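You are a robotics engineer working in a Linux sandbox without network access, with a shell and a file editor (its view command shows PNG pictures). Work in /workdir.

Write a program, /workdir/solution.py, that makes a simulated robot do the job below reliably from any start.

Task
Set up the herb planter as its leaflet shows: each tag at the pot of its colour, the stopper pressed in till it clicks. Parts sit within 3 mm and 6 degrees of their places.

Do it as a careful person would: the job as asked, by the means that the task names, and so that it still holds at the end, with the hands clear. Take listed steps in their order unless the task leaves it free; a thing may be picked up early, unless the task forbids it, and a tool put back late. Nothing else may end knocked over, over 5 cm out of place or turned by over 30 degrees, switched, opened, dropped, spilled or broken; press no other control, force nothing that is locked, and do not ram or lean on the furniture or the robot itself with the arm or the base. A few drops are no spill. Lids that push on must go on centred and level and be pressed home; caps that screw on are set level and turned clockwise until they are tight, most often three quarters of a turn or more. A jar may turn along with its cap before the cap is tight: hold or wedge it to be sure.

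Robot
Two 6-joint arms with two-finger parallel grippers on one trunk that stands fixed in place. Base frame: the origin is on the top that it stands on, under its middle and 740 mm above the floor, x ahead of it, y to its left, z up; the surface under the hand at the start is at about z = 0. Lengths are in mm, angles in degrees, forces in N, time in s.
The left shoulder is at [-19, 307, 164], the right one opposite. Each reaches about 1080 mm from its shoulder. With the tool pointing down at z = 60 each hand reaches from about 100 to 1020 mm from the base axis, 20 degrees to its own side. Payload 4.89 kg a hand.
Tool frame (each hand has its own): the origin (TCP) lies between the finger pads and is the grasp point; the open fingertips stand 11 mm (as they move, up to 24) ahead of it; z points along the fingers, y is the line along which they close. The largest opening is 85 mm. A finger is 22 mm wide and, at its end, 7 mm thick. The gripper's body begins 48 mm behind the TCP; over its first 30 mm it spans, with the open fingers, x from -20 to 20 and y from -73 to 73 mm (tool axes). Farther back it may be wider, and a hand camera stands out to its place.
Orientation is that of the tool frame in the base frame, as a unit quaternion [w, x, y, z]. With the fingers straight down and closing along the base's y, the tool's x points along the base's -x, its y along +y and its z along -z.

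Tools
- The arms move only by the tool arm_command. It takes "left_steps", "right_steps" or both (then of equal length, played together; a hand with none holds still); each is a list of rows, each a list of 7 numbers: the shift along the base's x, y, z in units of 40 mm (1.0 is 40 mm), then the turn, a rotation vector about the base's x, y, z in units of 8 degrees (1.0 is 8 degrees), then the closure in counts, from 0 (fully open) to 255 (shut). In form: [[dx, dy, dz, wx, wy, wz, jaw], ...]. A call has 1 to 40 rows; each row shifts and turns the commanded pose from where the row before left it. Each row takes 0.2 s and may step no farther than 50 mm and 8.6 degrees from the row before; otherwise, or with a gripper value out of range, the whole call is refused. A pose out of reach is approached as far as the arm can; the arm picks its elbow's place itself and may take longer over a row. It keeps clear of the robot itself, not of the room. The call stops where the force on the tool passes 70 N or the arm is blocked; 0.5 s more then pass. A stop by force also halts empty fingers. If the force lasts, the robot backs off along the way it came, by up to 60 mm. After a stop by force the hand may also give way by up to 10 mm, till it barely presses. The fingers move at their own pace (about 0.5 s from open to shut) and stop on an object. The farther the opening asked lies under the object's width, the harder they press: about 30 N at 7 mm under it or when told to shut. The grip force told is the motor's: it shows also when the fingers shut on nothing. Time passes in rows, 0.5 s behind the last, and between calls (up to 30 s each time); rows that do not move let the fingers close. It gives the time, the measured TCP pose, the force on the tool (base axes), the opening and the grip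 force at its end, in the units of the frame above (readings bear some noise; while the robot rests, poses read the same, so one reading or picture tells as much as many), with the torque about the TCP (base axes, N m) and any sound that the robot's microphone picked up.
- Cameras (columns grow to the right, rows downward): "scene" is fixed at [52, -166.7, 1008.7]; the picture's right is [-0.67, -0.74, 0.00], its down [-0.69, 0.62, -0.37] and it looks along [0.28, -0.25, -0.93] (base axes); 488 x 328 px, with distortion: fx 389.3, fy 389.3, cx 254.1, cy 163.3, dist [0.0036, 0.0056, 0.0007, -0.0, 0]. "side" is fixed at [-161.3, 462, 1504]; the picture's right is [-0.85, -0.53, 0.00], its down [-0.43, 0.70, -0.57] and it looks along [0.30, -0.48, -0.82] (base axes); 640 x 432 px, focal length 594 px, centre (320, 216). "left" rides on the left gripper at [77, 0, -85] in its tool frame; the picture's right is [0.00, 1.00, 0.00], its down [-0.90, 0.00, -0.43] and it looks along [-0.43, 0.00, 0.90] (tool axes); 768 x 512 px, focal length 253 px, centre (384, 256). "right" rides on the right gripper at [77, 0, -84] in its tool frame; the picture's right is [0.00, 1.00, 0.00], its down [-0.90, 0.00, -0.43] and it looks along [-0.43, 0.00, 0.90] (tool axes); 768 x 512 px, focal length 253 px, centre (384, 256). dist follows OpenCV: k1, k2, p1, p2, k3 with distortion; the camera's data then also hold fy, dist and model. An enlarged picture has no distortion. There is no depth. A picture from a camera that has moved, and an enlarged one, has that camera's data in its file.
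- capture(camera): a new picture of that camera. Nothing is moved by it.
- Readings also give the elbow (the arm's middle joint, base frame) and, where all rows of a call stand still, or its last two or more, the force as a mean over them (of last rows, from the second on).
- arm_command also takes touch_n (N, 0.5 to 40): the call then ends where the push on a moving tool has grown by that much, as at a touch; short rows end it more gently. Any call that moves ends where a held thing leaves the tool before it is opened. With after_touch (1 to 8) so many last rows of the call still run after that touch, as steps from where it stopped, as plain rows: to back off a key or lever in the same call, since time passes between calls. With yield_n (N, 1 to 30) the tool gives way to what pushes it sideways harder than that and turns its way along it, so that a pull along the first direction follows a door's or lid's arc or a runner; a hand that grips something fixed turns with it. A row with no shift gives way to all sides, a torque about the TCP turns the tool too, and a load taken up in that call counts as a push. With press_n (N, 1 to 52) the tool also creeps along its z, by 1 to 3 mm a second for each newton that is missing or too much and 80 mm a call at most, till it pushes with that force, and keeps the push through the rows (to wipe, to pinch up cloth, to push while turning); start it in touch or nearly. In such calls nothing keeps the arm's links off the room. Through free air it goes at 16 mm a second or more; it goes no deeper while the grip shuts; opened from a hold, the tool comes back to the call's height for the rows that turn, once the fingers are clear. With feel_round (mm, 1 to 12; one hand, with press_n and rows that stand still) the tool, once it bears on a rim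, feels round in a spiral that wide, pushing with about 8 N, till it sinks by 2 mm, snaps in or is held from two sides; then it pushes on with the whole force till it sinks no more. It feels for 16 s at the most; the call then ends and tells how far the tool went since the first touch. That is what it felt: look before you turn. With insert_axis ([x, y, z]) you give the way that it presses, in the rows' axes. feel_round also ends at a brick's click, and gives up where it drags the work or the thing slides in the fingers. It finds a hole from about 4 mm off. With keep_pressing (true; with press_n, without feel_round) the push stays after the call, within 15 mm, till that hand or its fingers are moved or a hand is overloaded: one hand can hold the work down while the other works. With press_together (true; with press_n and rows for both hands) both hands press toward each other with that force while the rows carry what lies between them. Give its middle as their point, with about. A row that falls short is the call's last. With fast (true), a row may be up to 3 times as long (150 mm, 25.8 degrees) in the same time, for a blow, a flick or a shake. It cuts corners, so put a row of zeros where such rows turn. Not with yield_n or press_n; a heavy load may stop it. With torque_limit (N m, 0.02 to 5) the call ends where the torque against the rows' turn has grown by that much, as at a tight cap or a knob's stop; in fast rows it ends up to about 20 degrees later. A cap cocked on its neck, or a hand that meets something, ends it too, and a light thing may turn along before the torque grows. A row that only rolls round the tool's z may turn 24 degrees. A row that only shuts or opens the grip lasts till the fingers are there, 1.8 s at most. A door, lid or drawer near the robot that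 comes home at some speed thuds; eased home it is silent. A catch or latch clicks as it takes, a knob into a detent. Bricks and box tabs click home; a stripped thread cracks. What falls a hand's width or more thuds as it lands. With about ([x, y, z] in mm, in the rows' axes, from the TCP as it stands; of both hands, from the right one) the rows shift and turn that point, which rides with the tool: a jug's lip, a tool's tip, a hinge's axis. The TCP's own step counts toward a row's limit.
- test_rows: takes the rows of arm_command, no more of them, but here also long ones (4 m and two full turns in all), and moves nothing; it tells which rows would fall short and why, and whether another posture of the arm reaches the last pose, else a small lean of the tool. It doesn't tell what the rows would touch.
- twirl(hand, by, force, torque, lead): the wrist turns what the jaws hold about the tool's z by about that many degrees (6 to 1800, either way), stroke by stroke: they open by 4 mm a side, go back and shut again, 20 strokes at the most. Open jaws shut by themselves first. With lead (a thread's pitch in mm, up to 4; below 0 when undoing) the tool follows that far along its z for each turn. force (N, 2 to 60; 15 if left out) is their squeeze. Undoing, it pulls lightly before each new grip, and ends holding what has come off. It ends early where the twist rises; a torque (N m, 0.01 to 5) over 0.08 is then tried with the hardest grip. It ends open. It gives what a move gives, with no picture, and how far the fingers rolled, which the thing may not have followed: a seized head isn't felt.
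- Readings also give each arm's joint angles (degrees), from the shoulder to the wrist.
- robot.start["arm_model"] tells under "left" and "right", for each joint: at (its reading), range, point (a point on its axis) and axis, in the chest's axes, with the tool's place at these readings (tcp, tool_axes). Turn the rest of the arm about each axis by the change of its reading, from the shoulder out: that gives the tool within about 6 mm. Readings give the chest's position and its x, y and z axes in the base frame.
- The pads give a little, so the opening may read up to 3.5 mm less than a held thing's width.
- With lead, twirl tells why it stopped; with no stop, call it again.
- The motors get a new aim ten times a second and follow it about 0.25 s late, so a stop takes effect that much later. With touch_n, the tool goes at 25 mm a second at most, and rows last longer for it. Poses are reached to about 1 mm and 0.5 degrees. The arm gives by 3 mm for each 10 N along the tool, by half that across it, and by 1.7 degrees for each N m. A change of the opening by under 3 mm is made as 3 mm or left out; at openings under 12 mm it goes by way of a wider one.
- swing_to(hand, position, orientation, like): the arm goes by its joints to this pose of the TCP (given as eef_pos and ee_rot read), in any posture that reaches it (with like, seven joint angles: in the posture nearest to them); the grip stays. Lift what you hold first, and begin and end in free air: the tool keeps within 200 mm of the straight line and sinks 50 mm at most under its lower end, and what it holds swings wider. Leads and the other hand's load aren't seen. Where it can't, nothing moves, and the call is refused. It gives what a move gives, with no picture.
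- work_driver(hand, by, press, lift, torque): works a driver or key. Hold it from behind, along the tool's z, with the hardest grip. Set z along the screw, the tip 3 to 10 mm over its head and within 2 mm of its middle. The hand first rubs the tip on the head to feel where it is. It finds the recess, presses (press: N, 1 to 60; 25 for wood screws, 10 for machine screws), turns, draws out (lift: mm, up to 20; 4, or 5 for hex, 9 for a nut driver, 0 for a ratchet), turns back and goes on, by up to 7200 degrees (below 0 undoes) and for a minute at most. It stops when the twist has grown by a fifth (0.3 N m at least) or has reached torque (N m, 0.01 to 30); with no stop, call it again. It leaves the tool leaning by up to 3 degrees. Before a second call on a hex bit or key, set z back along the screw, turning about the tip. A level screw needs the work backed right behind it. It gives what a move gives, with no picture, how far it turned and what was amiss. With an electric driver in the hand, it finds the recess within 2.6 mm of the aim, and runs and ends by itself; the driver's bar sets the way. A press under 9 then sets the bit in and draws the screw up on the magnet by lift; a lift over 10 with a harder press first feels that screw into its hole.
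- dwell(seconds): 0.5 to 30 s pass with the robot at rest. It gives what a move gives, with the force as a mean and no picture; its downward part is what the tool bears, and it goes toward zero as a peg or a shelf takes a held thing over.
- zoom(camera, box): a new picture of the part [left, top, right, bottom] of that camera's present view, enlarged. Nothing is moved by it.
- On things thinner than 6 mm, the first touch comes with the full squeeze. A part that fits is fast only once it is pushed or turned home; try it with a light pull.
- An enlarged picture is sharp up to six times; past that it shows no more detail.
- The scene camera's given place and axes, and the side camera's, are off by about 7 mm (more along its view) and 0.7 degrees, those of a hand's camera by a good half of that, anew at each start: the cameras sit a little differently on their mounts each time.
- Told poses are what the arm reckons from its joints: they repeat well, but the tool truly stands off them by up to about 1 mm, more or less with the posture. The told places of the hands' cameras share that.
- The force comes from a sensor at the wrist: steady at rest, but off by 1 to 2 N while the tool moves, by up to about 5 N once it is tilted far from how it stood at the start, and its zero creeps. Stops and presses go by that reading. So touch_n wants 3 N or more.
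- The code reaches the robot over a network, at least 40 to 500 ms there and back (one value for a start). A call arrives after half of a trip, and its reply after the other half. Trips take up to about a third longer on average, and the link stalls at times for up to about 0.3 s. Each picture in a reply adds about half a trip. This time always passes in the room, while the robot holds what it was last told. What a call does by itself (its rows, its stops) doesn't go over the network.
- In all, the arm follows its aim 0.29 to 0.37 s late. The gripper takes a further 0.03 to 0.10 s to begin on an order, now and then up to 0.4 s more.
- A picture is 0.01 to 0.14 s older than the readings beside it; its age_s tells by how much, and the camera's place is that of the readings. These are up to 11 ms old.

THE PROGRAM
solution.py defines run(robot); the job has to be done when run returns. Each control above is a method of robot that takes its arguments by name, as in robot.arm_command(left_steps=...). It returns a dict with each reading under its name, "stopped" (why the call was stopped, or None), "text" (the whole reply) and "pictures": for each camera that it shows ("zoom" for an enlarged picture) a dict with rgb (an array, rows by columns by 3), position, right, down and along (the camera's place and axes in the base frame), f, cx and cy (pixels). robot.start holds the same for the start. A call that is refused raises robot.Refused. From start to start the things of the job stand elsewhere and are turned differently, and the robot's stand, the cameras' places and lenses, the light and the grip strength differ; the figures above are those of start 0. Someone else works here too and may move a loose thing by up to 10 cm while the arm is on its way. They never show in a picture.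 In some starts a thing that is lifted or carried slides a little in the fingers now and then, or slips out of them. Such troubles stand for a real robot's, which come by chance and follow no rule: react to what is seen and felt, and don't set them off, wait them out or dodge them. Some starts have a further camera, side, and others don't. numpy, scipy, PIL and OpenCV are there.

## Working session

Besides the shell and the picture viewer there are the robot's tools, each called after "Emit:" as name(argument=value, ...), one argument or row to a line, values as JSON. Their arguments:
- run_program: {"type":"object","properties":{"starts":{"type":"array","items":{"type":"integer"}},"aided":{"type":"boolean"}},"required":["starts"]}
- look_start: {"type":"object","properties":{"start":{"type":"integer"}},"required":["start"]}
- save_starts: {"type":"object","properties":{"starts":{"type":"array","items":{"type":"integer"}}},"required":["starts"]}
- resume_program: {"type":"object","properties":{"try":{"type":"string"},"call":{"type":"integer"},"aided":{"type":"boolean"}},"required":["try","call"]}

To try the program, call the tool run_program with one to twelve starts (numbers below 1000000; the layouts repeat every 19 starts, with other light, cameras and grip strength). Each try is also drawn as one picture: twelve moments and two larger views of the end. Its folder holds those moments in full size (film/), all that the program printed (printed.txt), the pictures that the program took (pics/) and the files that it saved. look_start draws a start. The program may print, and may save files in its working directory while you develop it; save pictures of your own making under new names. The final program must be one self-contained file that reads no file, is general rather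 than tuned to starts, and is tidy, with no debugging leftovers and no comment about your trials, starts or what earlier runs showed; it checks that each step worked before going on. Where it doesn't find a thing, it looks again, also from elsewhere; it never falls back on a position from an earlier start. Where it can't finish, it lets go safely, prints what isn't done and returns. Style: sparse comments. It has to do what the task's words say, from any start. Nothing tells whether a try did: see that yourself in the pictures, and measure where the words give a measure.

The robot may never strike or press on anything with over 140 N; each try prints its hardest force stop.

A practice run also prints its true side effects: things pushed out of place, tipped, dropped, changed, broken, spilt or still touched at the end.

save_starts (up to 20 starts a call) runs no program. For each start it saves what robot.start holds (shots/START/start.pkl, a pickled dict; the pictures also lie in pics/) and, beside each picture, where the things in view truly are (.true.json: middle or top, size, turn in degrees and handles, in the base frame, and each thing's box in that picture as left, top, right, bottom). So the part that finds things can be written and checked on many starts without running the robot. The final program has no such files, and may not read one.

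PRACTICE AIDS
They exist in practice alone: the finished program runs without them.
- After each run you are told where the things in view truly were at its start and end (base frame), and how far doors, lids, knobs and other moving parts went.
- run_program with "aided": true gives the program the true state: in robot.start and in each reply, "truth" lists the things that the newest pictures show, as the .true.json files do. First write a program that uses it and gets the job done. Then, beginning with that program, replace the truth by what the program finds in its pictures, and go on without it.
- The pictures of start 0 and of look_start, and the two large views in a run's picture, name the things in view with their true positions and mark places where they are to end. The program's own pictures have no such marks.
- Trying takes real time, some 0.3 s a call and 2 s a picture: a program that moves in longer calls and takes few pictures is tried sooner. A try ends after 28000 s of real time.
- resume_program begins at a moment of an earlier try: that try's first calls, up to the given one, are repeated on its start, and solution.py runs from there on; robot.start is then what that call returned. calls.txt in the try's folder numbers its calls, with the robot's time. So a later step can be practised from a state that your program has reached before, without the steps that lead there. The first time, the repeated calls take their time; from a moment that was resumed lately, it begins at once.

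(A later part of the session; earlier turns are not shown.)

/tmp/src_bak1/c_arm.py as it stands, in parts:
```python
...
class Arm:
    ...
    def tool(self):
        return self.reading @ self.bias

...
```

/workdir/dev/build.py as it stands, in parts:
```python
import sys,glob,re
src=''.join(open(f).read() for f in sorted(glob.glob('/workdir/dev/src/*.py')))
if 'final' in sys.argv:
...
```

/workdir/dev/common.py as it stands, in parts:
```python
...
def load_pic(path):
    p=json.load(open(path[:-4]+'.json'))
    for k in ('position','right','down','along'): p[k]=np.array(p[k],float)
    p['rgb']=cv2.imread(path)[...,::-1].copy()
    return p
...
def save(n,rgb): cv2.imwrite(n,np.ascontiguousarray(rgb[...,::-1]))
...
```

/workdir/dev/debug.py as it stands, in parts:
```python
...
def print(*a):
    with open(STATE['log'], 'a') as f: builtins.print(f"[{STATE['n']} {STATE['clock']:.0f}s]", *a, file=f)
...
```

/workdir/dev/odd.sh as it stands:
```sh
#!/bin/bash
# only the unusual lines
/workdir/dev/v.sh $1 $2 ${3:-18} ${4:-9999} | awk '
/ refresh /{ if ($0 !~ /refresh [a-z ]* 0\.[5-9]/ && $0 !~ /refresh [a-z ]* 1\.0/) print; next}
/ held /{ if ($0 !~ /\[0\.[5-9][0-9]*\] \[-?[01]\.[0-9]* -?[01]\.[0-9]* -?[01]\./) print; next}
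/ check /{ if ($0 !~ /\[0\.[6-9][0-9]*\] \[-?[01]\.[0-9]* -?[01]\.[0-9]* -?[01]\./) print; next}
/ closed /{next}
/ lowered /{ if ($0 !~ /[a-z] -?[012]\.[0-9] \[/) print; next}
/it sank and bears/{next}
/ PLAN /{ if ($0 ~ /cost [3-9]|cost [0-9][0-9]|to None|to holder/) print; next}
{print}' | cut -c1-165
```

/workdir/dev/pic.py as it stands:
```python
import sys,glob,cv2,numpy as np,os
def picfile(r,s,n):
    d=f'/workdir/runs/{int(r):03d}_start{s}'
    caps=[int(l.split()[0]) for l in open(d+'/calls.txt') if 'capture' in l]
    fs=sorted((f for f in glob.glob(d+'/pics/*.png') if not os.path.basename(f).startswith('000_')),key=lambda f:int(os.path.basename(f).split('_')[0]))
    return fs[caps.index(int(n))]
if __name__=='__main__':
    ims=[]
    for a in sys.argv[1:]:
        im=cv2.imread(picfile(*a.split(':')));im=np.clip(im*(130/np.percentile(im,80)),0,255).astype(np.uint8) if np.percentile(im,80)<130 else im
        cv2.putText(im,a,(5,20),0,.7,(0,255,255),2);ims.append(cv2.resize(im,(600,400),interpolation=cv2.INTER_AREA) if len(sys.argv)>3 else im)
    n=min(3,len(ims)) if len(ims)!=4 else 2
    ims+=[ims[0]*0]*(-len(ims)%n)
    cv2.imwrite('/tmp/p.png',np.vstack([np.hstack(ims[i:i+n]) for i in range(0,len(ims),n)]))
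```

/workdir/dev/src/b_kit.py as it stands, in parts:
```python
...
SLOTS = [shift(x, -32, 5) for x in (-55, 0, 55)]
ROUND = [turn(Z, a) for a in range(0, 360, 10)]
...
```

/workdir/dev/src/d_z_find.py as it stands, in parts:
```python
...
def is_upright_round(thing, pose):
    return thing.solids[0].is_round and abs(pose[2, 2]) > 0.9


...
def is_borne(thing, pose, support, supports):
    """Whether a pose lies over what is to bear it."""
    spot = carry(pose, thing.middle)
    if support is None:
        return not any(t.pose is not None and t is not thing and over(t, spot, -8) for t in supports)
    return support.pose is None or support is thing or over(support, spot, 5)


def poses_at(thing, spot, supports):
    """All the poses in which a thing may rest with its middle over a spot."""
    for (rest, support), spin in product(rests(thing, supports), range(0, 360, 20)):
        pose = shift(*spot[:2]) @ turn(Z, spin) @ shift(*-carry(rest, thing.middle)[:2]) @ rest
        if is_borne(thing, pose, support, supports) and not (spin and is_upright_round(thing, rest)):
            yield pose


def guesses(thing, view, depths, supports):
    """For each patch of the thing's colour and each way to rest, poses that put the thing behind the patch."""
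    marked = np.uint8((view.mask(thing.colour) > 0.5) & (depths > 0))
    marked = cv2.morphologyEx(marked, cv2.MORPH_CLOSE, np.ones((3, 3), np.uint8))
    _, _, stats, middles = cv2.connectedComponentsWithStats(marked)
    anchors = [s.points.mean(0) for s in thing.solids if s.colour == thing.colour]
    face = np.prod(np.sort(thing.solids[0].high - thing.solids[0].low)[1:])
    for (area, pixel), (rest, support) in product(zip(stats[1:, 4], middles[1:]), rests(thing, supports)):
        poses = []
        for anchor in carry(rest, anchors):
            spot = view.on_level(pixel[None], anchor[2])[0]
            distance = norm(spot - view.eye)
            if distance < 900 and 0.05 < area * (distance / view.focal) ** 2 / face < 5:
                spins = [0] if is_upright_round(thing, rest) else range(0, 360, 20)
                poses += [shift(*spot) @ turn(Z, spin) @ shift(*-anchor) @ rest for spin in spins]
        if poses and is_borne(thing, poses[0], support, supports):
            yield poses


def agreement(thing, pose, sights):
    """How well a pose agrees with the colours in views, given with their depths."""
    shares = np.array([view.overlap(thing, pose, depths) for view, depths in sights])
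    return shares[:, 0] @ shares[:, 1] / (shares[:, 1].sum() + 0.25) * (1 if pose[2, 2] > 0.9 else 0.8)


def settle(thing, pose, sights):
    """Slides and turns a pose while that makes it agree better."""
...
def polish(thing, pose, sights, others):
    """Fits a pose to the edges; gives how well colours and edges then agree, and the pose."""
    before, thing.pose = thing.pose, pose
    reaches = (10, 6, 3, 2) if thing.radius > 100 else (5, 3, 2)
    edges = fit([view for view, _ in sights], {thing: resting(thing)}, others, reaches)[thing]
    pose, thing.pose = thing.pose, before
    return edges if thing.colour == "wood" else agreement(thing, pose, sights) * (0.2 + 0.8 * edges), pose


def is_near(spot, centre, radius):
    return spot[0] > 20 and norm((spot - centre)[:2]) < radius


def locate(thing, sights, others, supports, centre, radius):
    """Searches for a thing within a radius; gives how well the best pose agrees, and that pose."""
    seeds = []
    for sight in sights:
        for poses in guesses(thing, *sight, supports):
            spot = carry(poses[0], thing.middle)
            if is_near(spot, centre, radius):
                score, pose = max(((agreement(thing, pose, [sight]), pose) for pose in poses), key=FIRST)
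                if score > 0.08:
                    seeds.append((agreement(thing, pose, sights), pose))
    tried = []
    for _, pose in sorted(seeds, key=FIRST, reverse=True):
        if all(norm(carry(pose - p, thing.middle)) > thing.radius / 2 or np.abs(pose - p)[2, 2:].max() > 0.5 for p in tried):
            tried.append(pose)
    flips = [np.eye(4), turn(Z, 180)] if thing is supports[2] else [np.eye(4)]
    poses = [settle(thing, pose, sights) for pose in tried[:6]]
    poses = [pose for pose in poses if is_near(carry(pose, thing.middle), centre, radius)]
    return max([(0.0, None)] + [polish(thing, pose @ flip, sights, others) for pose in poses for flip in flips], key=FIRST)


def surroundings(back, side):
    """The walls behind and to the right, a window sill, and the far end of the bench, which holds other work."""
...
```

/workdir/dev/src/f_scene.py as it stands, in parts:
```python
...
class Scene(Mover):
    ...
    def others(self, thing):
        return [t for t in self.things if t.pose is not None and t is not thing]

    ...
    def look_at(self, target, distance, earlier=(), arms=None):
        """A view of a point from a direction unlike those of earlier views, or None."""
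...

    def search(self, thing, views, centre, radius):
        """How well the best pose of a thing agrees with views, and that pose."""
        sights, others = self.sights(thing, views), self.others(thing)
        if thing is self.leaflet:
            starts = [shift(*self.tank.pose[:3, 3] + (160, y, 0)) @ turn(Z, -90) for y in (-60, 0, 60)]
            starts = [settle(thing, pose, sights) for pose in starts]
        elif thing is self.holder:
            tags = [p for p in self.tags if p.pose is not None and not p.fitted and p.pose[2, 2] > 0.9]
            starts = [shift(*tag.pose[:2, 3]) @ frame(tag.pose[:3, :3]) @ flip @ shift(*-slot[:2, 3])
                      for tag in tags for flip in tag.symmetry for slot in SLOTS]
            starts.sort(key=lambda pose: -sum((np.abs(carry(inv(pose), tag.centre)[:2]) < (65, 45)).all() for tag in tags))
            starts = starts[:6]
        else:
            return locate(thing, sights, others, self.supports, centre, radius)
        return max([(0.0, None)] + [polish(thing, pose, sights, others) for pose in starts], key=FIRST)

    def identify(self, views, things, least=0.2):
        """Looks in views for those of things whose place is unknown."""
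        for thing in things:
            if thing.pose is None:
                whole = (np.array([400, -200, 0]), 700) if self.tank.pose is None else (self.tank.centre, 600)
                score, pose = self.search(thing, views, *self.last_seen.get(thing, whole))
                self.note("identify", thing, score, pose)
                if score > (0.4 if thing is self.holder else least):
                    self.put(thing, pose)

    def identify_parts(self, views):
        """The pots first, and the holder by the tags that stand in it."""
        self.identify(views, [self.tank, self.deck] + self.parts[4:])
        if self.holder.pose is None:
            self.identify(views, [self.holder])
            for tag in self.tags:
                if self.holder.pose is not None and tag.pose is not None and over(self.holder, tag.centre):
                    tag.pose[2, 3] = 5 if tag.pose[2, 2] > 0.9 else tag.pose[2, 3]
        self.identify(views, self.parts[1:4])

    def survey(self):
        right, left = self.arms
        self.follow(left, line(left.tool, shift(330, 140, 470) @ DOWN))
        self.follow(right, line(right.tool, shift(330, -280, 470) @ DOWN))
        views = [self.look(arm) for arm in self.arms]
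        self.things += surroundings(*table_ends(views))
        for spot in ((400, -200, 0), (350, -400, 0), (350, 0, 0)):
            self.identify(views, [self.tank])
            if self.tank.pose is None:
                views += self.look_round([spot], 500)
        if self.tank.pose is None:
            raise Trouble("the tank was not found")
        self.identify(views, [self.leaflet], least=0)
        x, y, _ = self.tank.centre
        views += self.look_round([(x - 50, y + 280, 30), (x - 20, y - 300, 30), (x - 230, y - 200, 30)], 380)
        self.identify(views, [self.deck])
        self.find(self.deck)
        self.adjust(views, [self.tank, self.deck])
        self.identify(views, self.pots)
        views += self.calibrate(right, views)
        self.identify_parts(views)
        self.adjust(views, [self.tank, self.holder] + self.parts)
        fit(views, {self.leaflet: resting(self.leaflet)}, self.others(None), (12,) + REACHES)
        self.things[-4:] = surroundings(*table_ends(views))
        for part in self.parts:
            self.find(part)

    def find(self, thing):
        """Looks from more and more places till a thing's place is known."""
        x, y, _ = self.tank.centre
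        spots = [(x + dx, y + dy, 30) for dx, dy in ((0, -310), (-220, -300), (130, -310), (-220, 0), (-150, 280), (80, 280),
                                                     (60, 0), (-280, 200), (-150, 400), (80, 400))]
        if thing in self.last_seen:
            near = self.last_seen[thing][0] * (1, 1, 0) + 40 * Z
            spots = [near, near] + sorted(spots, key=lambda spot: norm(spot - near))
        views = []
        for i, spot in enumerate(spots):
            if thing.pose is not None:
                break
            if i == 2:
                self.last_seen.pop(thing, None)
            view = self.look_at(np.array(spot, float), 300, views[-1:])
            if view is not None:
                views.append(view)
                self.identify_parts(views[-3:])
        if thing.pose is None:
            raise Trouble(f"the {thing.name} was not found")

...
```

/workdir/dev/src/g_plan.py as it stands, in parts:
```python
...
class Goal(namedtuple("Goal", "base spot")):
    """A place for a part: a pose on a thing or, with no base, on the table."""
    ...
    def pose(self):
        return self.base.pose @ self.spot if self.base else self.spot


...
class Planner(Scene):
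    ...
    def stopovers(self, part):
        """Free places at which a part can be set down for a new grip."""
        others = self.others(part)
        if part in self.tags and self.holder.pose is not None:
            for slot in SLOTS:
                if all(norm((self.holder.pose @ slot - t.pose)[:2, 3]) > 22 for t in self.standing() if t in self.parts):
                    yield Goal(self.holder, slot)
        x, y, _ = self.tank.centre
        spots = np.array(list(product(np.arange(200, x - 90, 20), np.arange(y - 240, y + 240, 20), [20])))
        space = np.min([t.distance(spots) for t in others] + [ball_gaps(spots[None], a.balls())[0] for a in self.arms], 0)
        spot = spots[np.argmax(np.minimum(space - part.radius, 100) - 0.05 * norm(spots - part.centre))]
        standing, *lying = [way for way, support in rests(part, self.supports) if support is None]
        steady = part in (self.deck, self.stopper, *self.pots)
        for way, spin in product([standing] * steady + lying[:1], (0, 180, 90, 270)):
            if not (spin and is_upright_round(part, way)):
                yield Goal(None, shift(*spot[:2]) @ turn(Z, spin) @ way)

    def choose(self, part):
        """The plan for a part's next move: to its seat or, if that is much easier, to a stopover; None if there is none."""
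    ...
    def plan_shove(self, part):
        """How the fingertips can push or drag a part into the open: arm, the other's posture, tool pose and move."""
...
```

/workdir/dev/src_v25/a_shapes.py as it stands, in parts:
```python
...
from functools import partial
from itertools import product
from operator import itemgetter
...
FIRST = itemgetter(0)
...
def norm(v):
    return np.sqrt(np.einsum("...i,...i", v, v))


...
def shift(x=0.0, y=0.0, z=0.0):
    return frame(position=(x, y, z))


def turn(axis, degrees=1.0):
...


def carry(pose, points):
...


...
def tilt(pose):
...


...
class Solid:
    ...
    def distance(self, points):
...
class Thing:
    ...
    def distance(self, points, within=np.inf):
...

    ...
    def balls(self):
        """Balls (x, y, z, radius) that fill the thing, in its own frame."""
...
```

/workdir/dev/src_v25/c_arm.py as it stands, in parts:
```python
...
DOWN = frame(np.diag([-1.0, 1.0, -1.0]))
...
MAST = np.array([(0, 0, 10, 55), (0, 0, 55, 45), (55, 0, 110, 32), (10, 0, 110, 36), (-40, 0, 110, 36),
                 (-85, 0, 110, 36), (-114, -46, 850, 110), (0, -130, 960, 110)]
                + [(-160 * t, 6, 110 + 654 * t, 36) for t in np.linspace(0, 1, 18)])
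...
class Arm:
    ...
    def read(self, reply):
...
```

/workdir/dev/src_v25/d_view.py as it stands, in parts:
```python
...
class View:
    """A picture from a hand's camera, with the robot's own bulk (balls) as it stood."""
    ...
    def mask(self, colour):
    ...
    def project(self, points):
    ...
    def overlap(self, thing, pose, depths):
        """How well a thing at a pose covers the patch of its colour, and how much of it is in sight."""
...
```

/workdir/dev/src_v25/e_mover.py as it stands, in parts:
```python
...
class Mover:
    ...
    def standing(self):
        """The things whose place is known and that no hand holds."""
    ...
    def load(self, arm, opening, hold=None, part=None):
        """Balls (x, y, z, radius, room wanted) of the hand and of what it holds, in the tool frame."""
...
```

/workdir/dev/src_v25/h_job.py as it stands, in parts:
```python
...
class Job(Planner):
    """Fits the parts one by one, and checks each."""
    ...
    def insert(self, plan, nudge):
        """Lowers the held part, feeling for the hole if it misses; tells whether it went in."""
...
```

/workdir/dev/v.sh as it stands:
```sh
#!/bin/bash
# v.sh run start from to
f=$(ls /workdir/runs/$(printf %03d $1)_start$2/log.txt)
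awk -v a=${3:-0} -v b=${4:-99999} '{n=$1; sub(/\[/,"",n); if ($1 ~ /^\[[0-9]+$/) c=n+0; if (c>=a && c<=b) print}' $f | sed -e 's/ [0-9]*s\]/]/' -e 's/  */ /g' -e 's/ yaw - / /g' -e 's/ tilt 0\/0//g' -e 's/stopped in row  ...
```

View /tmp/p.png

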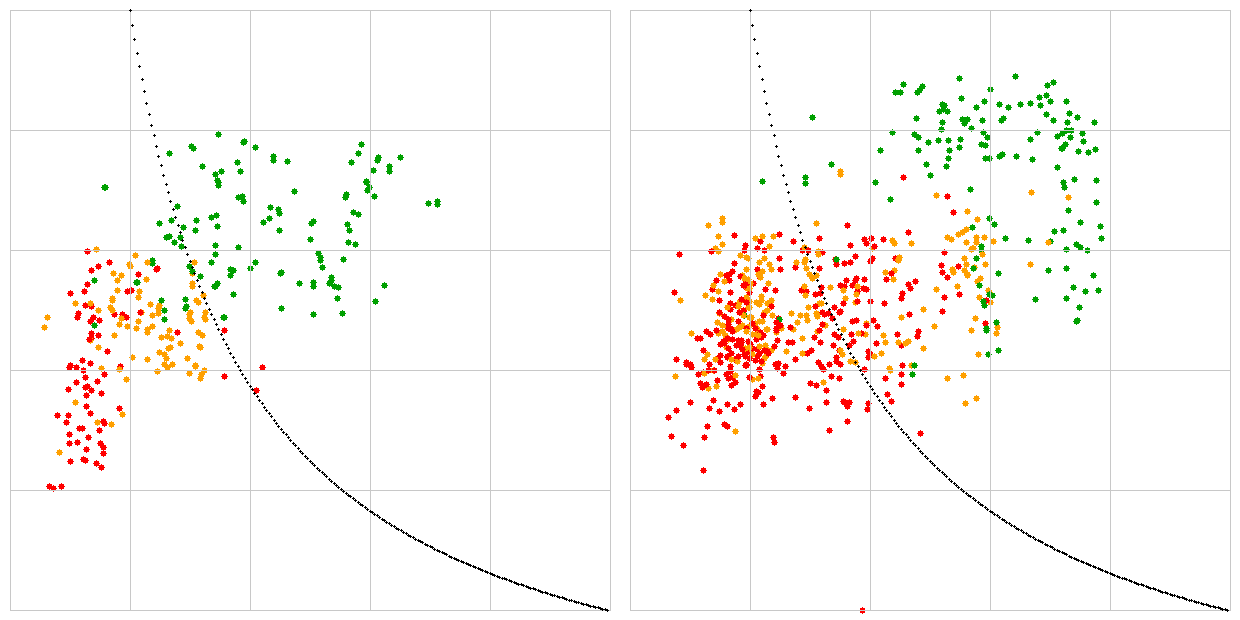

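```bash
cd /workdir && python - <<'E'
def sub(f,a,b,n=1):
    s=open('dev/src/'+f).read(); assert s.count(a)>=1,(f,a); assert n==0 or s.count(a)==n,(f,a,s.count(a)); open('dev/src/'+f,'w').write(s.replace(a,b))
sub('d_z_find.py','''    return edges if thing.colour == "wood" else agreement(thing, pose, sights) * (0.2 + 0.8 * edges), pose
''','''    if thing.colour == "wood":
        return edges, pose
    colours = agreement(thing, pose, sights)
    # in shadow the colours fade, and clear edges make up for them
    return max(colours * (0.2 + 0.8 * edges), min(2.5 * colours, 0.4) * min(4 * (edges - 0.52), 1)), pose
''')
sub('f_scene.py','''        else:
            return locate(thing, sights, others, self.supports, centre, radius)
''','''        else:
            slots = [self.holder.pose @ slot for slot in self.free_slots(thing)]
            found = [polish(thing, pose, sights, others) for pose in slots if is_near(pose[:3, 3], centre, radius)]
            found = [(score + min(score, 0.1), pose) for score, pose in found]
            return max([locate(thing, sights, others, self.supports, centre, radius)] + found, key=FIRST)
''')
sub('f_scene.py','''    def search(self, thing, views, centre, radius):
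''','''    def free_slots(self, part):
        """The holder's slots that would take a part."""
        if part not in self.tags or self.holder.pose is None:
            return []
        taken = [t.pose for t in self.standing() if t in self.parts and t is not part]
        return [slot for slot in SLOTS if all(norm((self.holder.pose @ slot - pose)[:2, 3]) > 22 for pose in taken)]

    def search(self, thing, views, centre, radius):
''')
sub('g_plan.py','''        if part in self.tags and self.holder.pose is not None:
            for slot in SLOTS:
                if all(norm((self.holder.pose @ slot - t.pose)[:2, 3]) > 22 for t in self.standing() if t in self.parts):
                    yield Goal(self.holder, slot)
''','''        for slot in self.free_slots(part):
            if norm((self.holder.pose @ slot - part.pose)[:2, 3]) > 22:
                yield Goal(self.holder, slot)
''')
sub('f_scene.py','(self.tank.centre, 600)','(self.tank.centre - 70 * Y, 510)')
sub('f_scene.py','''                self.last_seen.pop(thing, None)
''','''                self.last_seen.pop(thing, None)
            if i == 8:
                self.last_seen[thing] = self.tank.centre, 650
''')
sub('f_scene.py','''        self.identify(views, self.parts[1:4])
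''','''        self.identify(views, self.tags + self.parts[1:4])
''')
sub('f_scene.py','''        for part in self.parts:
            self.find(part)
''','''        for part in self.parts:
            with suppress(Trouble):
                self.find(part)
''')
E
python - <<'E'
import sys,pickle,glob,numpy as np
best={}
for f in glob.glob('/workdir/runs/02[0-6]_start*/rec.pkl'):
    D=pickle.load(open(f,'rb'));seen={}
    for r in [(0,0,D['start'])]+D['rec'][:17]:
        t=(r[2].get('truth') or []) if isinstance(r[2],dict) else []
        for x in t['things'] if isinstance(t,dict) else t: seen.setdefault(x['name'],x)
    if 'planter tank' not in seen: continue
    tk=np.array(seen['planter tank']['centre'])
    for n,x in seen.items():
        d=np.linalg.norm((np.array(x['centre'])-tk+[0,70,0])[:2]);best.setdefault(n,[]).append(round(d))
for n,v in best.items(): print(n,min(v),max(v))
E
```

```text
planter deck 151 290
orange basil pot 292 487
orange basil tag 196 266
blue chive pot 259 433
blue chive tag 249 308
yellow thyme pot 278 449
yellow thyme tag 144 233
gauge tube 102 335
gauge float 189 234
filler stopper 241 345
return spring 533 533
planter parts holder 190 244
post cap 564 564
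spring holder 560 560
palm grip 595 595
planter tank 70 70
herb planter leaflet 179 270
```

```bash
cd /workdir && (OMP_NUM_THREADS=1 timeout 300 python dev/tsurvey.py '026_start8[013]' '024_start6[78]' '022_start53'; DARK=0.55 OMP_NUM_THREADS=1 timeout 170 python dev/tsurvey.py '026_start8[0-3]') 2>&1; dev/v.sh 26 72 95 116 | cut -c1-150;  dev/v.sh 26 78 175 216 | cut -c1-150
```

```text
024 68 
022 53 chive pot 0.23 3|thyme pot 0.15 MISSING|chive tag 0.29 1
024 67 
026 83 thyme tag 0.29 2|basil tag 0.23 2
026 81 
026 80 thyme tag 0.26 1|chive tag 0.29 1
026 82 
026 83 basil tag 0.20 2
026 80 thyme tag 0.23 1|basil tag 0.24 1
026 81 basil tag 0.26 1
[96] refresh float 0.82 [392.8 -369.4 40.9] | err [-0.2 -0.4 -0.1]
[97] closed float 13.6
[99] DROP float 5
[99] >> the held thing left the tool ['heard: thud']
[99] Fitting the float: what the hand held has slipped out
[103] identify float 0.34 [482.9 -241.5 36. ] | err [22.9 33.5 30. ] tilt 0/87
[109] identify float 0.29 [494.1 -250.8 5.8] | err [34.1 24.2 -0.2] tilt 87/87
[109] check float [0.5] [30.5 126.1 -39.8 86.9 2.2 2.4] | err [33.8 26.6 -0.2] tilt 87/87 | err [-1. -0.6 -0.8] yaw 0.2
[109] check float [0.54] [30.4 126.1 -39.8 86.9 2.2 2.3] | err [33.8 26.7 -0.2] tilt 87/87 | err [-1. -0.6 -0.8] yaw 0.2
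[109] Fitting the float: no hand gets at the float
[115] identify float 0.33 [495.4 -247.3 5.8] | err [35.4 27.7 -0.2] tilt 87/87
[115] check float [0.53] [39.9 127.2 -39.8 86.8 -5.9 -6.2] | err [35.2 23.8 -0.2] tilt 87/87 | err [-1. -0.6 -0.8] yaw 0.2
[115] check float [0.56] [39.9 127.2 -39.8 86.8 -5.9 -6.1] | err [35.2 23.8 -0.2] tilt 87/87 | err [-1. -0.6 -0.8] yaw 0.2
[115] Fitting the float: no hand gets at the float
[175] refresh float 0.93 [357.8 -427.7 40.8] | err [-0.2 -0.7 -0.2]
[176] closed float 13.6
[178] DROP float 6
[178] >> the held thing left the tool ['heard: thud']
[178] Fitting the float: what the hand held has slipped out
[182] identify float 0.18 [433.6 -294.4 83.7] | err [-5.4 44.6 77.7] tilt 87/87
[184] identify float 0.19 [435.7 -289.8 83.7] | err [-3.3 49.2 77.7] tilt 87/87
[186] identify float 0.17 [436.2 -292.4 83.7] | err [-2.8 46.6 77.7] tilt 87/87
[188] identify float 0.16 [447.2 -323.7 36. ] | err [8.2 15.3 30. ] tilt 180/87
[191] identify float 0.14 [371.3 282. 36. ] | err [-67.7 621. 30. ] tilt 0/87
[193] identify float 0.16 [454.9 -315.4 36. ] | err [15.9 23.6 30. ] tilt 180/87
[195] identify float 0.10 [477.5 -343.3 36. ] | err [38.5 -4.3 30. ] tilt 0/87
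[198] identify float 0.00 None 
[200] identify float 0.00 None 
[202] identify float 0.00 None 
[204] identify float 0.25 [308. 340.8 5.8] | err [-131. 679.8 -0.2] tilt 87/87
[210] identify float 0.35 [310.1 340.8 5.8] | err [-128.9 679.8 -0.2] tilt 87/87
[210] check float [0.55] [-629.4 -171.4 -40.2 35. 102.4 107.9] | err [-128.8 679.9 -0.2] tilt 87/87 | err [-0.8 -0.2 -0.7] yaw 0.1
[210] check float [0.56] [-629.4 -171.3 -40.2 35. 102.4 107.9] | err [-128.8 679.9 -0.2] tilt 87/87 | err [-0.8 -0.2 -0.7] yaw 0.1
[210] Fitting the float: no hand gets at the float
[216] identify float 0.39 [355.5 339. 5.8] | err [-83.5 678. -0.2] tilt 87/87
[216] check float [0.53] [-626.1 -68.3 -40.2 84. 26.4 27.9] | err [-83.6 678.1 -0.2] tilt 87/87 | err [-0.8 -0.2 -0.7] yaw 0.1
[216] check float [0.58] [-626.1 -68.3 -40.2 84. 26.4 27.9] | err [-83.6 678.1 -0.2] tilt 87/87 | err [-0.8 -0.2 -0.7] yaw 0.1
[216] Fitting the float: no hand gets at the float
```

```bash
cd /workdir && grep capture runs/026_start72/calls.txt | awk '$1>100 && $1<112{printf $1" "}'; grep capture runs/026_start78/calls.txt | awk '$1>179 && $1<190{printf $1" "}'; python dev/pic.py 26:72:103 26:72:105 26:72:107 26:78:182 26:78:184 26:78:188
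```

```text
103 105 107 109 111 182 184 186 188 
```

View /tmp/p.png

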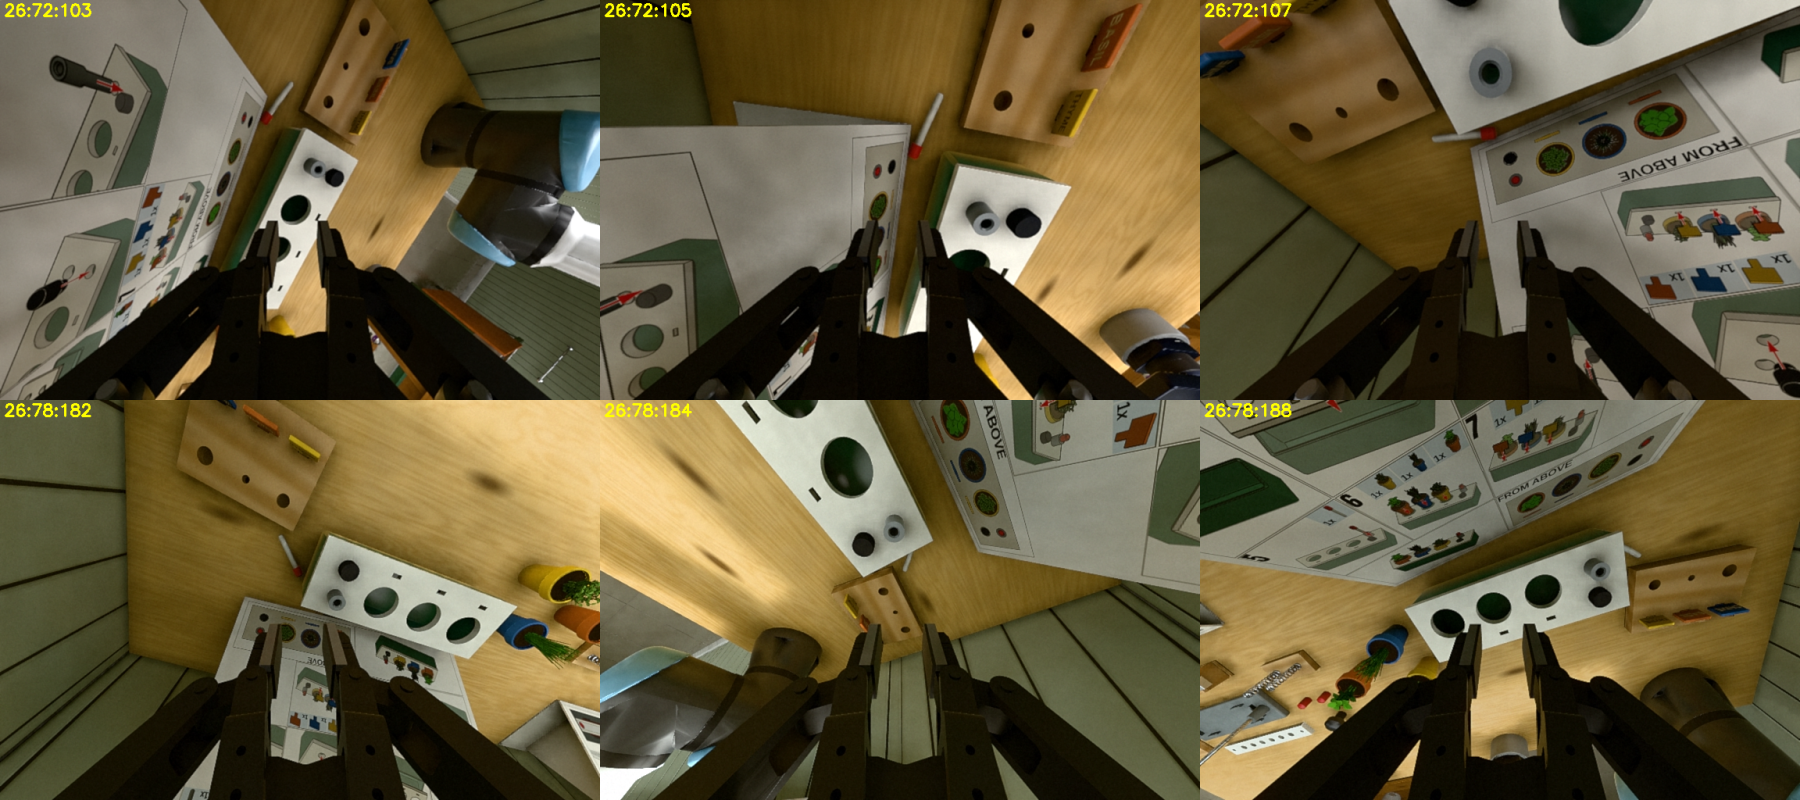

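```bash
cd /workdir && cat > dev/at.py <<'E'
import sys; sys.path.insert(0,'/workdir/dev')
from cases import *
G=load();globals().update({k:v for k,v in G.items() if k not in('load','__name__')})
np.set_printoptions(suppress=True,precision=2,linewidth=170)
NAMES={'planter deck':'deck','filler stopper':'stopper','gauge tube':'gauge tube','gauge float':'float','orange basil pot':'basil pot','blue chive pot':'chive pot','yellow thyme pot':'thyme pot','orange basil tag':'basil tag','blue chive tag':'chive tag','yellow thyme tag':'thyme tag','planter tank':'tank','planter parts holder':'holder','herb planter leaflet':'leaflet'}
_C={}
def at(run,start,ns):
    """job as at the last snapshot before the first of the calls, views of the calls, and the truth"""
    d=f'/workdir/runs/{run:03d}_start{start}'
    if d not in _C: _C.clear();_C[d]=pickle.load(open(d+'/rec.pkl','rb')),pickle.load(open(d+'/snaps.pkl','rb'))
    D,S=_C[d]
    class R: start=D['start']
    J=Job(R);s=[s for s in S if s['views'][-1]['n']<=ns[0]][-1]
    by={t.name:t for t in J.things};W={}
    for nm,p,f in s['things']:
        if nm in by: by[nm].pose,by[nm].fitted=(None if p is None else p.copy()),f
        else: W[nm]=p
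    J.things+=surroundings(W['back wall'][0,3]-200,W['side wall'][1,3]+200)
    for a,m in zip(J.arms,s['arms']): a.calibrated=True;a.gain=m['gain'];a.mount.pose=m['mount']
    V=[];T={}
    for n in ns:
        q=[r[2] for r in D['rec'][:n] if r[0]=='arm_command'][-1]
        for a in J.arms: a.read(q)
        V.append(View(load_pic(picfile(run,start,n)),J.arms[D['rec'][n-1][1]['camera']=='left'],np.vstack([MAST]+[a.balls() for a in J.arms])))
    for r in D['rec'][:ns[-1]]:
        t=(r[2].get('truth') or []) if isinstance(r[2],dict) else []
        for x in t['things'] if isinstance(t,dict) else t:
            if x['name'] in NAMES: T[NAMES[x['name']]]=x
    return J,by,V,T
E
cat > /tmp/t5.py <<'E'
exec(open('/workdir/dev/at.py').read())
ims=[]
for run,start,ns in ((26,72,[103]),(26,72,[105,107,109]),(26,78,[182])):
    J,by,V,T=at(run,start,ns);p=by['float'];p.pose=None;c=np.array(T['float']['centre']);print(T['float'])
    sights=J.sights(p,V);others=J.others(p)
    P=[q for q in poses_at(p,c,J.supports) if 60<tilt(q)<120]
    best=max(((agreement(p,q,sights),q) for q in P),key=FIRST);q=settle(p,best[1],sights)
    print('true',best[0],agreement(p,q,sights),[v.overlap(p,q,d) for v,d in sights],polish(p,q,sights,others)[0])
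    s,r=J.search(p,V,c,150);print('found',s,carry(r,p.middle),tilt(r),[v.overlap(p,r,d) for v,d in sights])
    for v,d in sights:
        u=v.project(c).astype(int);box=np.s_[max(u[1]-60,0):max(u[1]-60,0)+120,max(u[0]-60,0):max(u[0]-60,0)+120]
        ims.append(np.vstack([cv2.resize(np.uint8(np.clip(x,0,255)),(280,280),interpolation=cv2.INTER_NEAREST) for x in (v.image[box]*1.3,np.dstack([v.mask('red')[box]*255,v.mask('grey')[box]*255,(d[box]==0)*120]))]))
save('/tmp/p.png',np.hstack(ims))
E
OMP_NUM_THREADS=1 python /tmp/t5.py
```

```text
{'name': 'gauge float', 'centre': [460.0, -275.0, 6.0], 'size': [14.0, 14.0, 72.0], 'yaw': -19.0, 'tilt': 87, 'foot_top_z': [-5.0, 17.0]}
true 0.4702969512767625 0.5429556673972934 [(np.float64(0.8668780826059059), np.float64(0.9016393442622951))] 0.41043773118209104
found 0.3421872726392201 [ 482.92 -241.47   36.  ] 3.6910284766635305e-05 [(np.float64(0.8352767742555011), np.float64(0.7129186602870813))]
{'name': 'gauge float', 'centre': [460.0, -275.0, 6.0], 'size': [14.0, 14.0, 72.0], 'yaw': -19.0, 'tilt': 87, 'foot_top_z': [-5.0, 17.0]}
true 0.5461645364711216 0.6354258317394231 [(np.float64(0.8854810081474327), np.float64(0.943502824858757)), (np.float64(0.8888595153585567), np.float64(0.9318181818181818)), (np.float64(0.8208956119693174), np.float64(0.9166666666666666))] 0.4621163715369834
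found 0.28966923925369664 [ 494.15 -250.82    5.84] 86.99985260775276 [(np.float64(0.7368868721547315), np.float64(0.6262640276664764)), (np.float64(0.8050529568521099), np.float64(0.6398391604446173)), (np.float64(0.8347862648401724), np.float64(0.6100172028076173))]
{'name': 'gauge float', 'centre': [439.0, -339.0, 6.0], 'size': [14.0, 14.0, 72.0], 'yaw': -45.0, 'tilt': 87, 'foot_top_z': [-4.0, 16.0]}
true 0.4132969307316941 0.4500972427491502 [(np.float64(0.7213482979016427), np.float64(0.8861480075901328))] 0.4
found 0.18077976991443317 [ 433.6  -294.4    83.68] 86.99999968310225 [(np.float64(0.6186208044771198), np.float64(0.9194630872483222))]
```

View /tmp/p.png

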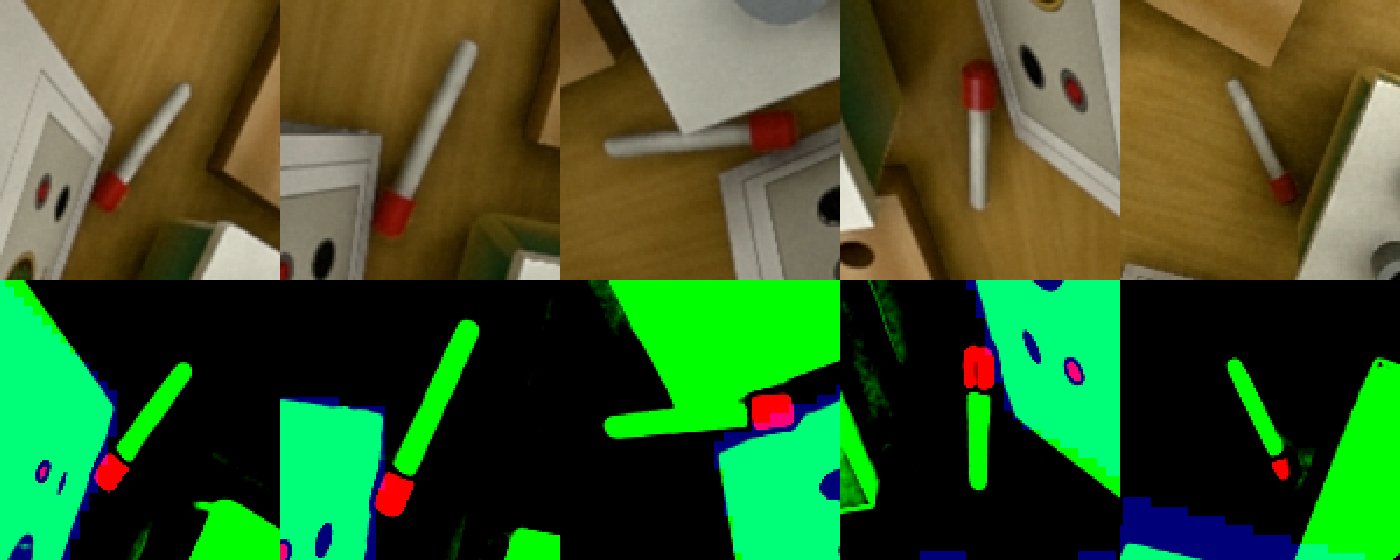

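```bash
cd /workdir && cat > dev/tlost.py <<'E'
exec(open('/workdir/dev/at.py').read())
import re,time
from multiprocessing import Pool
def one(d):
    run,start=os.path.basename(d).split('_start');out=[]
    L=[(int(m[1]),m[2]) for l in open(d+'/log.txt') if (m:=re.match(r'\[(\d+) \d+s\] (.*)',l))]
    caps=[int(l.split()[0]) for l in open(d+'/calls.txt') if 'capture' in l]
    for i,(n,l) in enumerate(L):
        m=re.match(r'Fitting the (.*): (what the hand held|the .* is no longer)',l)
        if not m: continue
        name=m[1];ids=[k for k,x in L[i:] if x.strip().startswith('identify '+name)]
        chk=[k for k,x in L[i:] if x.strip().startswith('check '+name)]
        if not ids or not chk: continue
        for ns in ([ids[0]],[c for c in caps if c<=chk[0]][-3:]):
            J,by,V,T=at(int(run),start,ns);p=by[name];c0=p.centre;p.pose=None
            if name=='deck' or p.fitted: continue
            t0=time.time();s,r=J.search(p,V,c0,250);e=999 if r is None else norm(carry(r,p.middle)-T[name]['centre'])
            out.append((f'{run}:{start}:{ns}',name,round(s,2),round(e),None if r is None else round(tilt(r)),T[name]['tilt'],round(time.time()-t0,1)))
    return out
if __name__=='__main__':
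    ds=[d for a in sys.argv[2:] for d in sorted(glob.glob(f'/workdir/runs/{a}')) if os.path.exists(d+'/rec.pkl')]
    R=[x for o in Pool(2).map(one,ds,1) for x in o];pickle.dump(R,open(sys.argv[1],'wb'))
    for k in (0,1):
        r=[x for x in R if (',' in x[0])==k];print(len(r),'good',sum(x[3]<8 and x[2]>.2 for x in r),'missed',sum(x[2]<=.2 for x in r),'wrong',sum(x[3]>=8 and x[2]>.2 for x in r),'time',np.mean([x[6] for x in r]))
E
time OMP_NUM_THREADS=1 timeout 570 python dev/tlost.py /tmp/old.pkl '02[4-6]_start*'
```

```text
81 good 59 missed 5 wrong 17 time 0.3962962962962962
81 good 74 missed 3 wrong 4 time 1.3592592592592594
real	1m59.869s
user	3m41.654s
sys	0m8.784s
```

```bash
cd /workdir && python - <<'E'
def sub(f,a,b,n=1):
    s=open('dev/src/'+f).read(); assert s.count(a)>=1,(f,a); assert n==0 or s.count(a)==n,(f,a,s.count(a)); open('dev/src/'+f,'w').write(s.replace(a,b))
sub('d_z_find.py','''                spins = [0] if is_upright_round(thing, rest) else range(0, 360, 20)
                poses += [shift(*spot) @ turn(Z, spin) @ shift(*-anchor) @ rest for spin in spins]
        if poses and is_borne(thing, poses[0], support, supports):
            yield poses
''','''                spins = ROUND[:1] if is_upright_round(thing, rest) else ROUND[::1 if thing.radius > 4 * thing.high[0] else 2]
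                poses += [shift(*spot) @ spin @ shift(*-anchor) @ rest for spin in spins]
        yield [pose for pose in poses if is_borne(thing, pose, support, supports)]
''')
sub('d_z_find.py','''def locate(''','''def is_buried(thing, pose, others):
    """Whether a lying thing would reach into one of the large things."""
    if abs(pose[2, 2]) > 0.7:
        return False
    ends = carry(pose, [(0, 0, thing.low[2]), (0, 0, thing.high[2])])
    ends[:, 2] = np.maximum(ends[:, 2], 12)
    return any(t.distance(ends, 1).min() < -5 for t in others if t.radius > 100)


def locate(''')
sub('d_z_find.py','''            spot = carry(poses[0], thing.middle)
            if is_near(spot, centre, radius):
                score, pose = max(((agreement(thing, pose, [sight]), pose) for pose in poses), key=FIRST)
                if score > 0.08:
                    seeds.append((agreement(thing, pose, sights), pose))
''','''            rated = [(agreement(thing, pose, [sight]), pose) for pose in poses if is_near(carry(pose, thing.middle), centre, radius)]
            best = [pose for score, pose in sorted(rated, key=FIRST, reverse=True) if score > 0.08]
            seeds += [(agreement(thing, pose, sights), pose)
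                      for pose in islice((pose for pose in best if not is_buried(thing, pose, others)), 2)]
''')
sub('d_z_find.py','for pose in tried[:6]]','for pose in tried[:8]]')
sub('a_shapes.py','from itertools import product','from itertools import islice, product')
sub('f_scene.py','''            if i == 8:
                self.last_seen[thing] = self.tank.centre, 650
''','')
sub('f_scene.py','''                whole = (np.array([400, -200, 0]), 700) if self.tank.pose is None else (self.tank.centre - 70 * Y, 510)
''','''                reach = 620 if thing in self.pots else 510
                whole = (np.array([400, -200, 0]), 700) if self.tank.pose is None else (self.tank.centre - 70 * Y, reach)
''')
sub('f_scene.py','self.look_at(np.array(spot, float), 300, views[-1:])','self.look_at(spot + self.random.normal(size=3) * (15, 15, 0), 300, views[-1:])')
E
time OMP_NUM_THREADS=1 timeout 570 python dev/tlost.py /tmp/new.pkl '02[4-6]_start*'; python - <<'E'
import pickle
a,b=(pickle.load(open(f'/tmp/{x}.pkl','rb')) for x in ('old','new'))
for x,y in zip(a,b):
    if y[3]>=8 or y[2]<=.2: print(x[0],x[1],[float(v or 0) for v in x[2:5]],[float(v or 0) for v in y[2:6]])
E
```

```text
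81 good 62 missed 2 wrong 17 time 0.4728395061728395
81 good 77 missed 1 wrong 3 time 1.6728395061728396
024:57:[149] thyme pot [0.3, 35.0, 90.0] [0.3, 35.0, 90.0, 77.0]
024:62:[171] float [0.44, 43.0, 0.0] [0.44, 43.0, 0.0, 90.0]
024:62:[236] basil pot [0.28, 31.0, 90.0] [0.28, 31.0, 90.0, 90.0]
024:63:[55] stopper [0.44, 26.0, 0.0] [0.44, 26.0, 0.0, 90.0]
024:67:[210] basil pot [0.23, 30.0, 180.0] [0.23, 30.0, 180.0, 77.0]
024:67:[328] thyme pot [0.0, 999.0, 0.0] [0.21, 10.0, 78.0, 77.0]
024:68:[243] thyme pot [0.25, 24.0, 78.0] [0.25, 24.0, 78.0, 77.0]
024:68:[310] basil tag [0.22, 23.0, 0.0] [0.22, 23.0, 0.0, 90.0]
025:69:[208] basil pot [0.15, 1.0, 180.0] [0.15, 1.0, 180.0, 0.0]
025:69:[319, 321, 323] thyme tag [0.22, 8.0, 90.0] [0.22, 8.0, 90.0, 90.0]
025:71:[121] basil pot [0.09, 27.0, 78.0] [0.09, 27.0, 78.0, 0.0]
025:72:[264] basil pot [0.28, 32.0, 78.0] [0.28, 32.0, 78.0, 77.0]
025:73:[83] gauge tube [0.21, 27.0, 0.0] [0.21, 27.0, 0.0, 86.0]
025:74:[206] basil pot [0.31, 35.0, 180.0] [0.31, 35.0, 180.0, 77.0]
025:74:[284] thyme pot [0.31, 30.0, 90.0] [0.31, 30.0, 90.0, 77.0]
025:74:[360] basil tag [0.54, 14.0, 0.0] [0.54, 14.0, 0.0, 51.0]
025:74:[362, 364, 366] basil tag [0.35, 14.0, 0.0] [0.35, 14.0, 0.0, 51.0]
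025:75:[129] gauge tube [0.31, 14.0, 0.0] [0.32, 14.0, 0.0, 0.0]
025:75:[294] basil pot [0.28, 33.0, 90.0] [0.28, 33.0, 90.0, 77.0]
026:75:[130] gauge tube [0.28, 32.0, 180.0] [0.29, 13.0, 0.0, 0.0]
026:75:[237] basil pot [0.28, 30.0, 180.0] [0.28, 30.0, 180.0, 77.0]
026:78:[206, 208, 210] float [0.0, 999.0, 0.0] [0.0, 999.0, 0.0, 87.0]
026:81:[79, 81, 84] stopper [0.52, 9.0, 0.0] [0.52, 9.0, 0.0, 180.0]
real	2m15.698s
user	4m12.960s
sys	0m8.448s
```

```bash
cd /workdir && cat > /tmp/t6.py <<'E'
exec(open('/workdir/dev/at.py').read())
for run,start,ns in ((26,72,[105,107,109]),(26,78,[182])):
    J,by,V,T=at(run,start,ns);p=by['float'];p.pose=None;s,p.pose=J.search(p,V,np.array(T['float']['centre']),150);print(s,p.centre)
    for step in range(4):
        P=J.choose(p)
        if P: print(P.arm.name,P.cost,P.grip.width,P.hand[:3,3],P.goal.base and P.goal.base.name);break
        try: arm,park,tool,move=J.plan_shove(p)
        except Trouble as e: print(e);break
        print('shove',arm.name,move,tilt(tool@DOWN),tool[:3,3]);p.pose=shift(*move*.8)@p.pose
E
OMP_NUM_THREADS=1 python /tmp/t6.py; dev/odd.sh 26 82 320 504 | grep -v identify | head -50
```

```text
0.4612206594824633 [ 458.58 -274.72    5.81]
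left 12.689184706395352 8 [  0.   -21.48   9.  ] None
0.4 [ 438.97 -338.91    5.83]
left 11.664023679350056 8 [  0.   -22.32  29.45] None
[331] narrowing basil tag 4.9
[334] blocked basil tag 5.3
[335] Fitting the basil tag: the fingers did not get around the basil tag
[341] check basil tag [0.75] [354.2 -101.5 -54.5 0. -0. 171.1] | err [-0.7 0.6 -0.2] yaw -1.1 | err [-0.5 0.5 -1.3] yaw -0.1
[347] narrowing basil tag 5.6
[350] blocked basil tag 5.8
[351] Fitting the basil tag: the fingers did not get around the basil tag
[357] check basil tag [0.79] [353.5 -101.5 -54.7 0. -0. 171.6] | err [-0.7 0.3 -0.4] yaw -0.6 | err [-0.5 0.5 -1.3] yaw -0.1
[357] PLAN basil tag left cost 3.0 lean -20 w40 hand [0. -1.2 55.2] to deck [398.8 -60.4 59.2]
[363] narrowing basil tag 5.5
[366] blocked basil tag 5.4
[367] Fitting the basil tag: the fingers did not get around the basil tag
[373] check basil tag [0.8] [352.9 -101.5 -54.7 0. 0. -9. ] | err [-0.6 -0.1 -0.4] yaw -0.2 | err [-0.5 0.5 -1.3] yaw -0.1
[373] PLAN basil tag left cost 3.0 lean 20 w40 hand [0. 1.2 55.2] to deck [398.8 -60.4 59.2]
[379] narrowing basil tag 5.2
[382] blocked basil tag 5.8
[383] Fitting the basil tag: the fingers did not get around the basil tag
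[389] check basil tag [0.84] [352.3 -101.3 -55. 0. -0. 170.8] | err [-1.4 0.6 -0.7] yaw -0.4 | err [-0.5 0.5 -1.3] yaw -0.1
[389] PLAN basil tag right cost 3.6 lean -60 w5 hand [36.4 -0. 43.3] to deck [398.8 -60.4 59.2]
[406] lowered basil tag 17.3 [-2.2 -0.1 -3.3]
[407] felt basil tag 0.9
[411] PLAN chive tag left cost 5.6 lean -30 w5 hand [23.5 -0. 54.2] to deck [399.2 -126.9 59.1]
[423] DROP chive tag 4
[423] >> the held thing left the tool ['heard: thud']
[423] Fitting the chive tag: what the hand held has slipped out
[433] check chive tag [0.89] [419.9 -165.3 -56.9 87.9 -22.8 -22.8] | err [-0.3 0.2 -0.7] yaw -0.5 tilt 90/90 | err [-1. 1.9 -1.4] yaw -0.4
[433] shove chive tag right [17.4 98.5 0. ] 56.4
[451] check chive tag [0.9] [328.2 -147.8 -56.9 88.1 -21.6 -21.6] | err [-0.5 0.3 -0.7] yaw 0.0 tilt 90/90 | err [-1. 1.9 -1.4] yaw -0.4
[451] PLAN chive tag left cost 23.0 lean 90 w40 hand [0. 21.6 18.5] to None [200. -219.8 2.4]
[477] check chive tag [0.9] [94.1 -197.9 -56.9 69.4 -68.9 -68.5] | err [-0.6 0.5 -0.8] yaw 0.3 tilt 90/90 | err [-1. 1.9 -1.4] yaw -0.4
[477] PLAN chive tag right cost 7.3 lean -60 w40 hand [0. -23.1 44.8] to deck [399.2 -126.9 59.1]
[491] held chive tag [0.73] [-0.2 0.3 -2.1 3.8 0. -0. ] | err [-2.1 -0.2 -1.8] yaw 0.5 tilt 4/4 
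[504] The planter is set up.
[504] cpu 206
```

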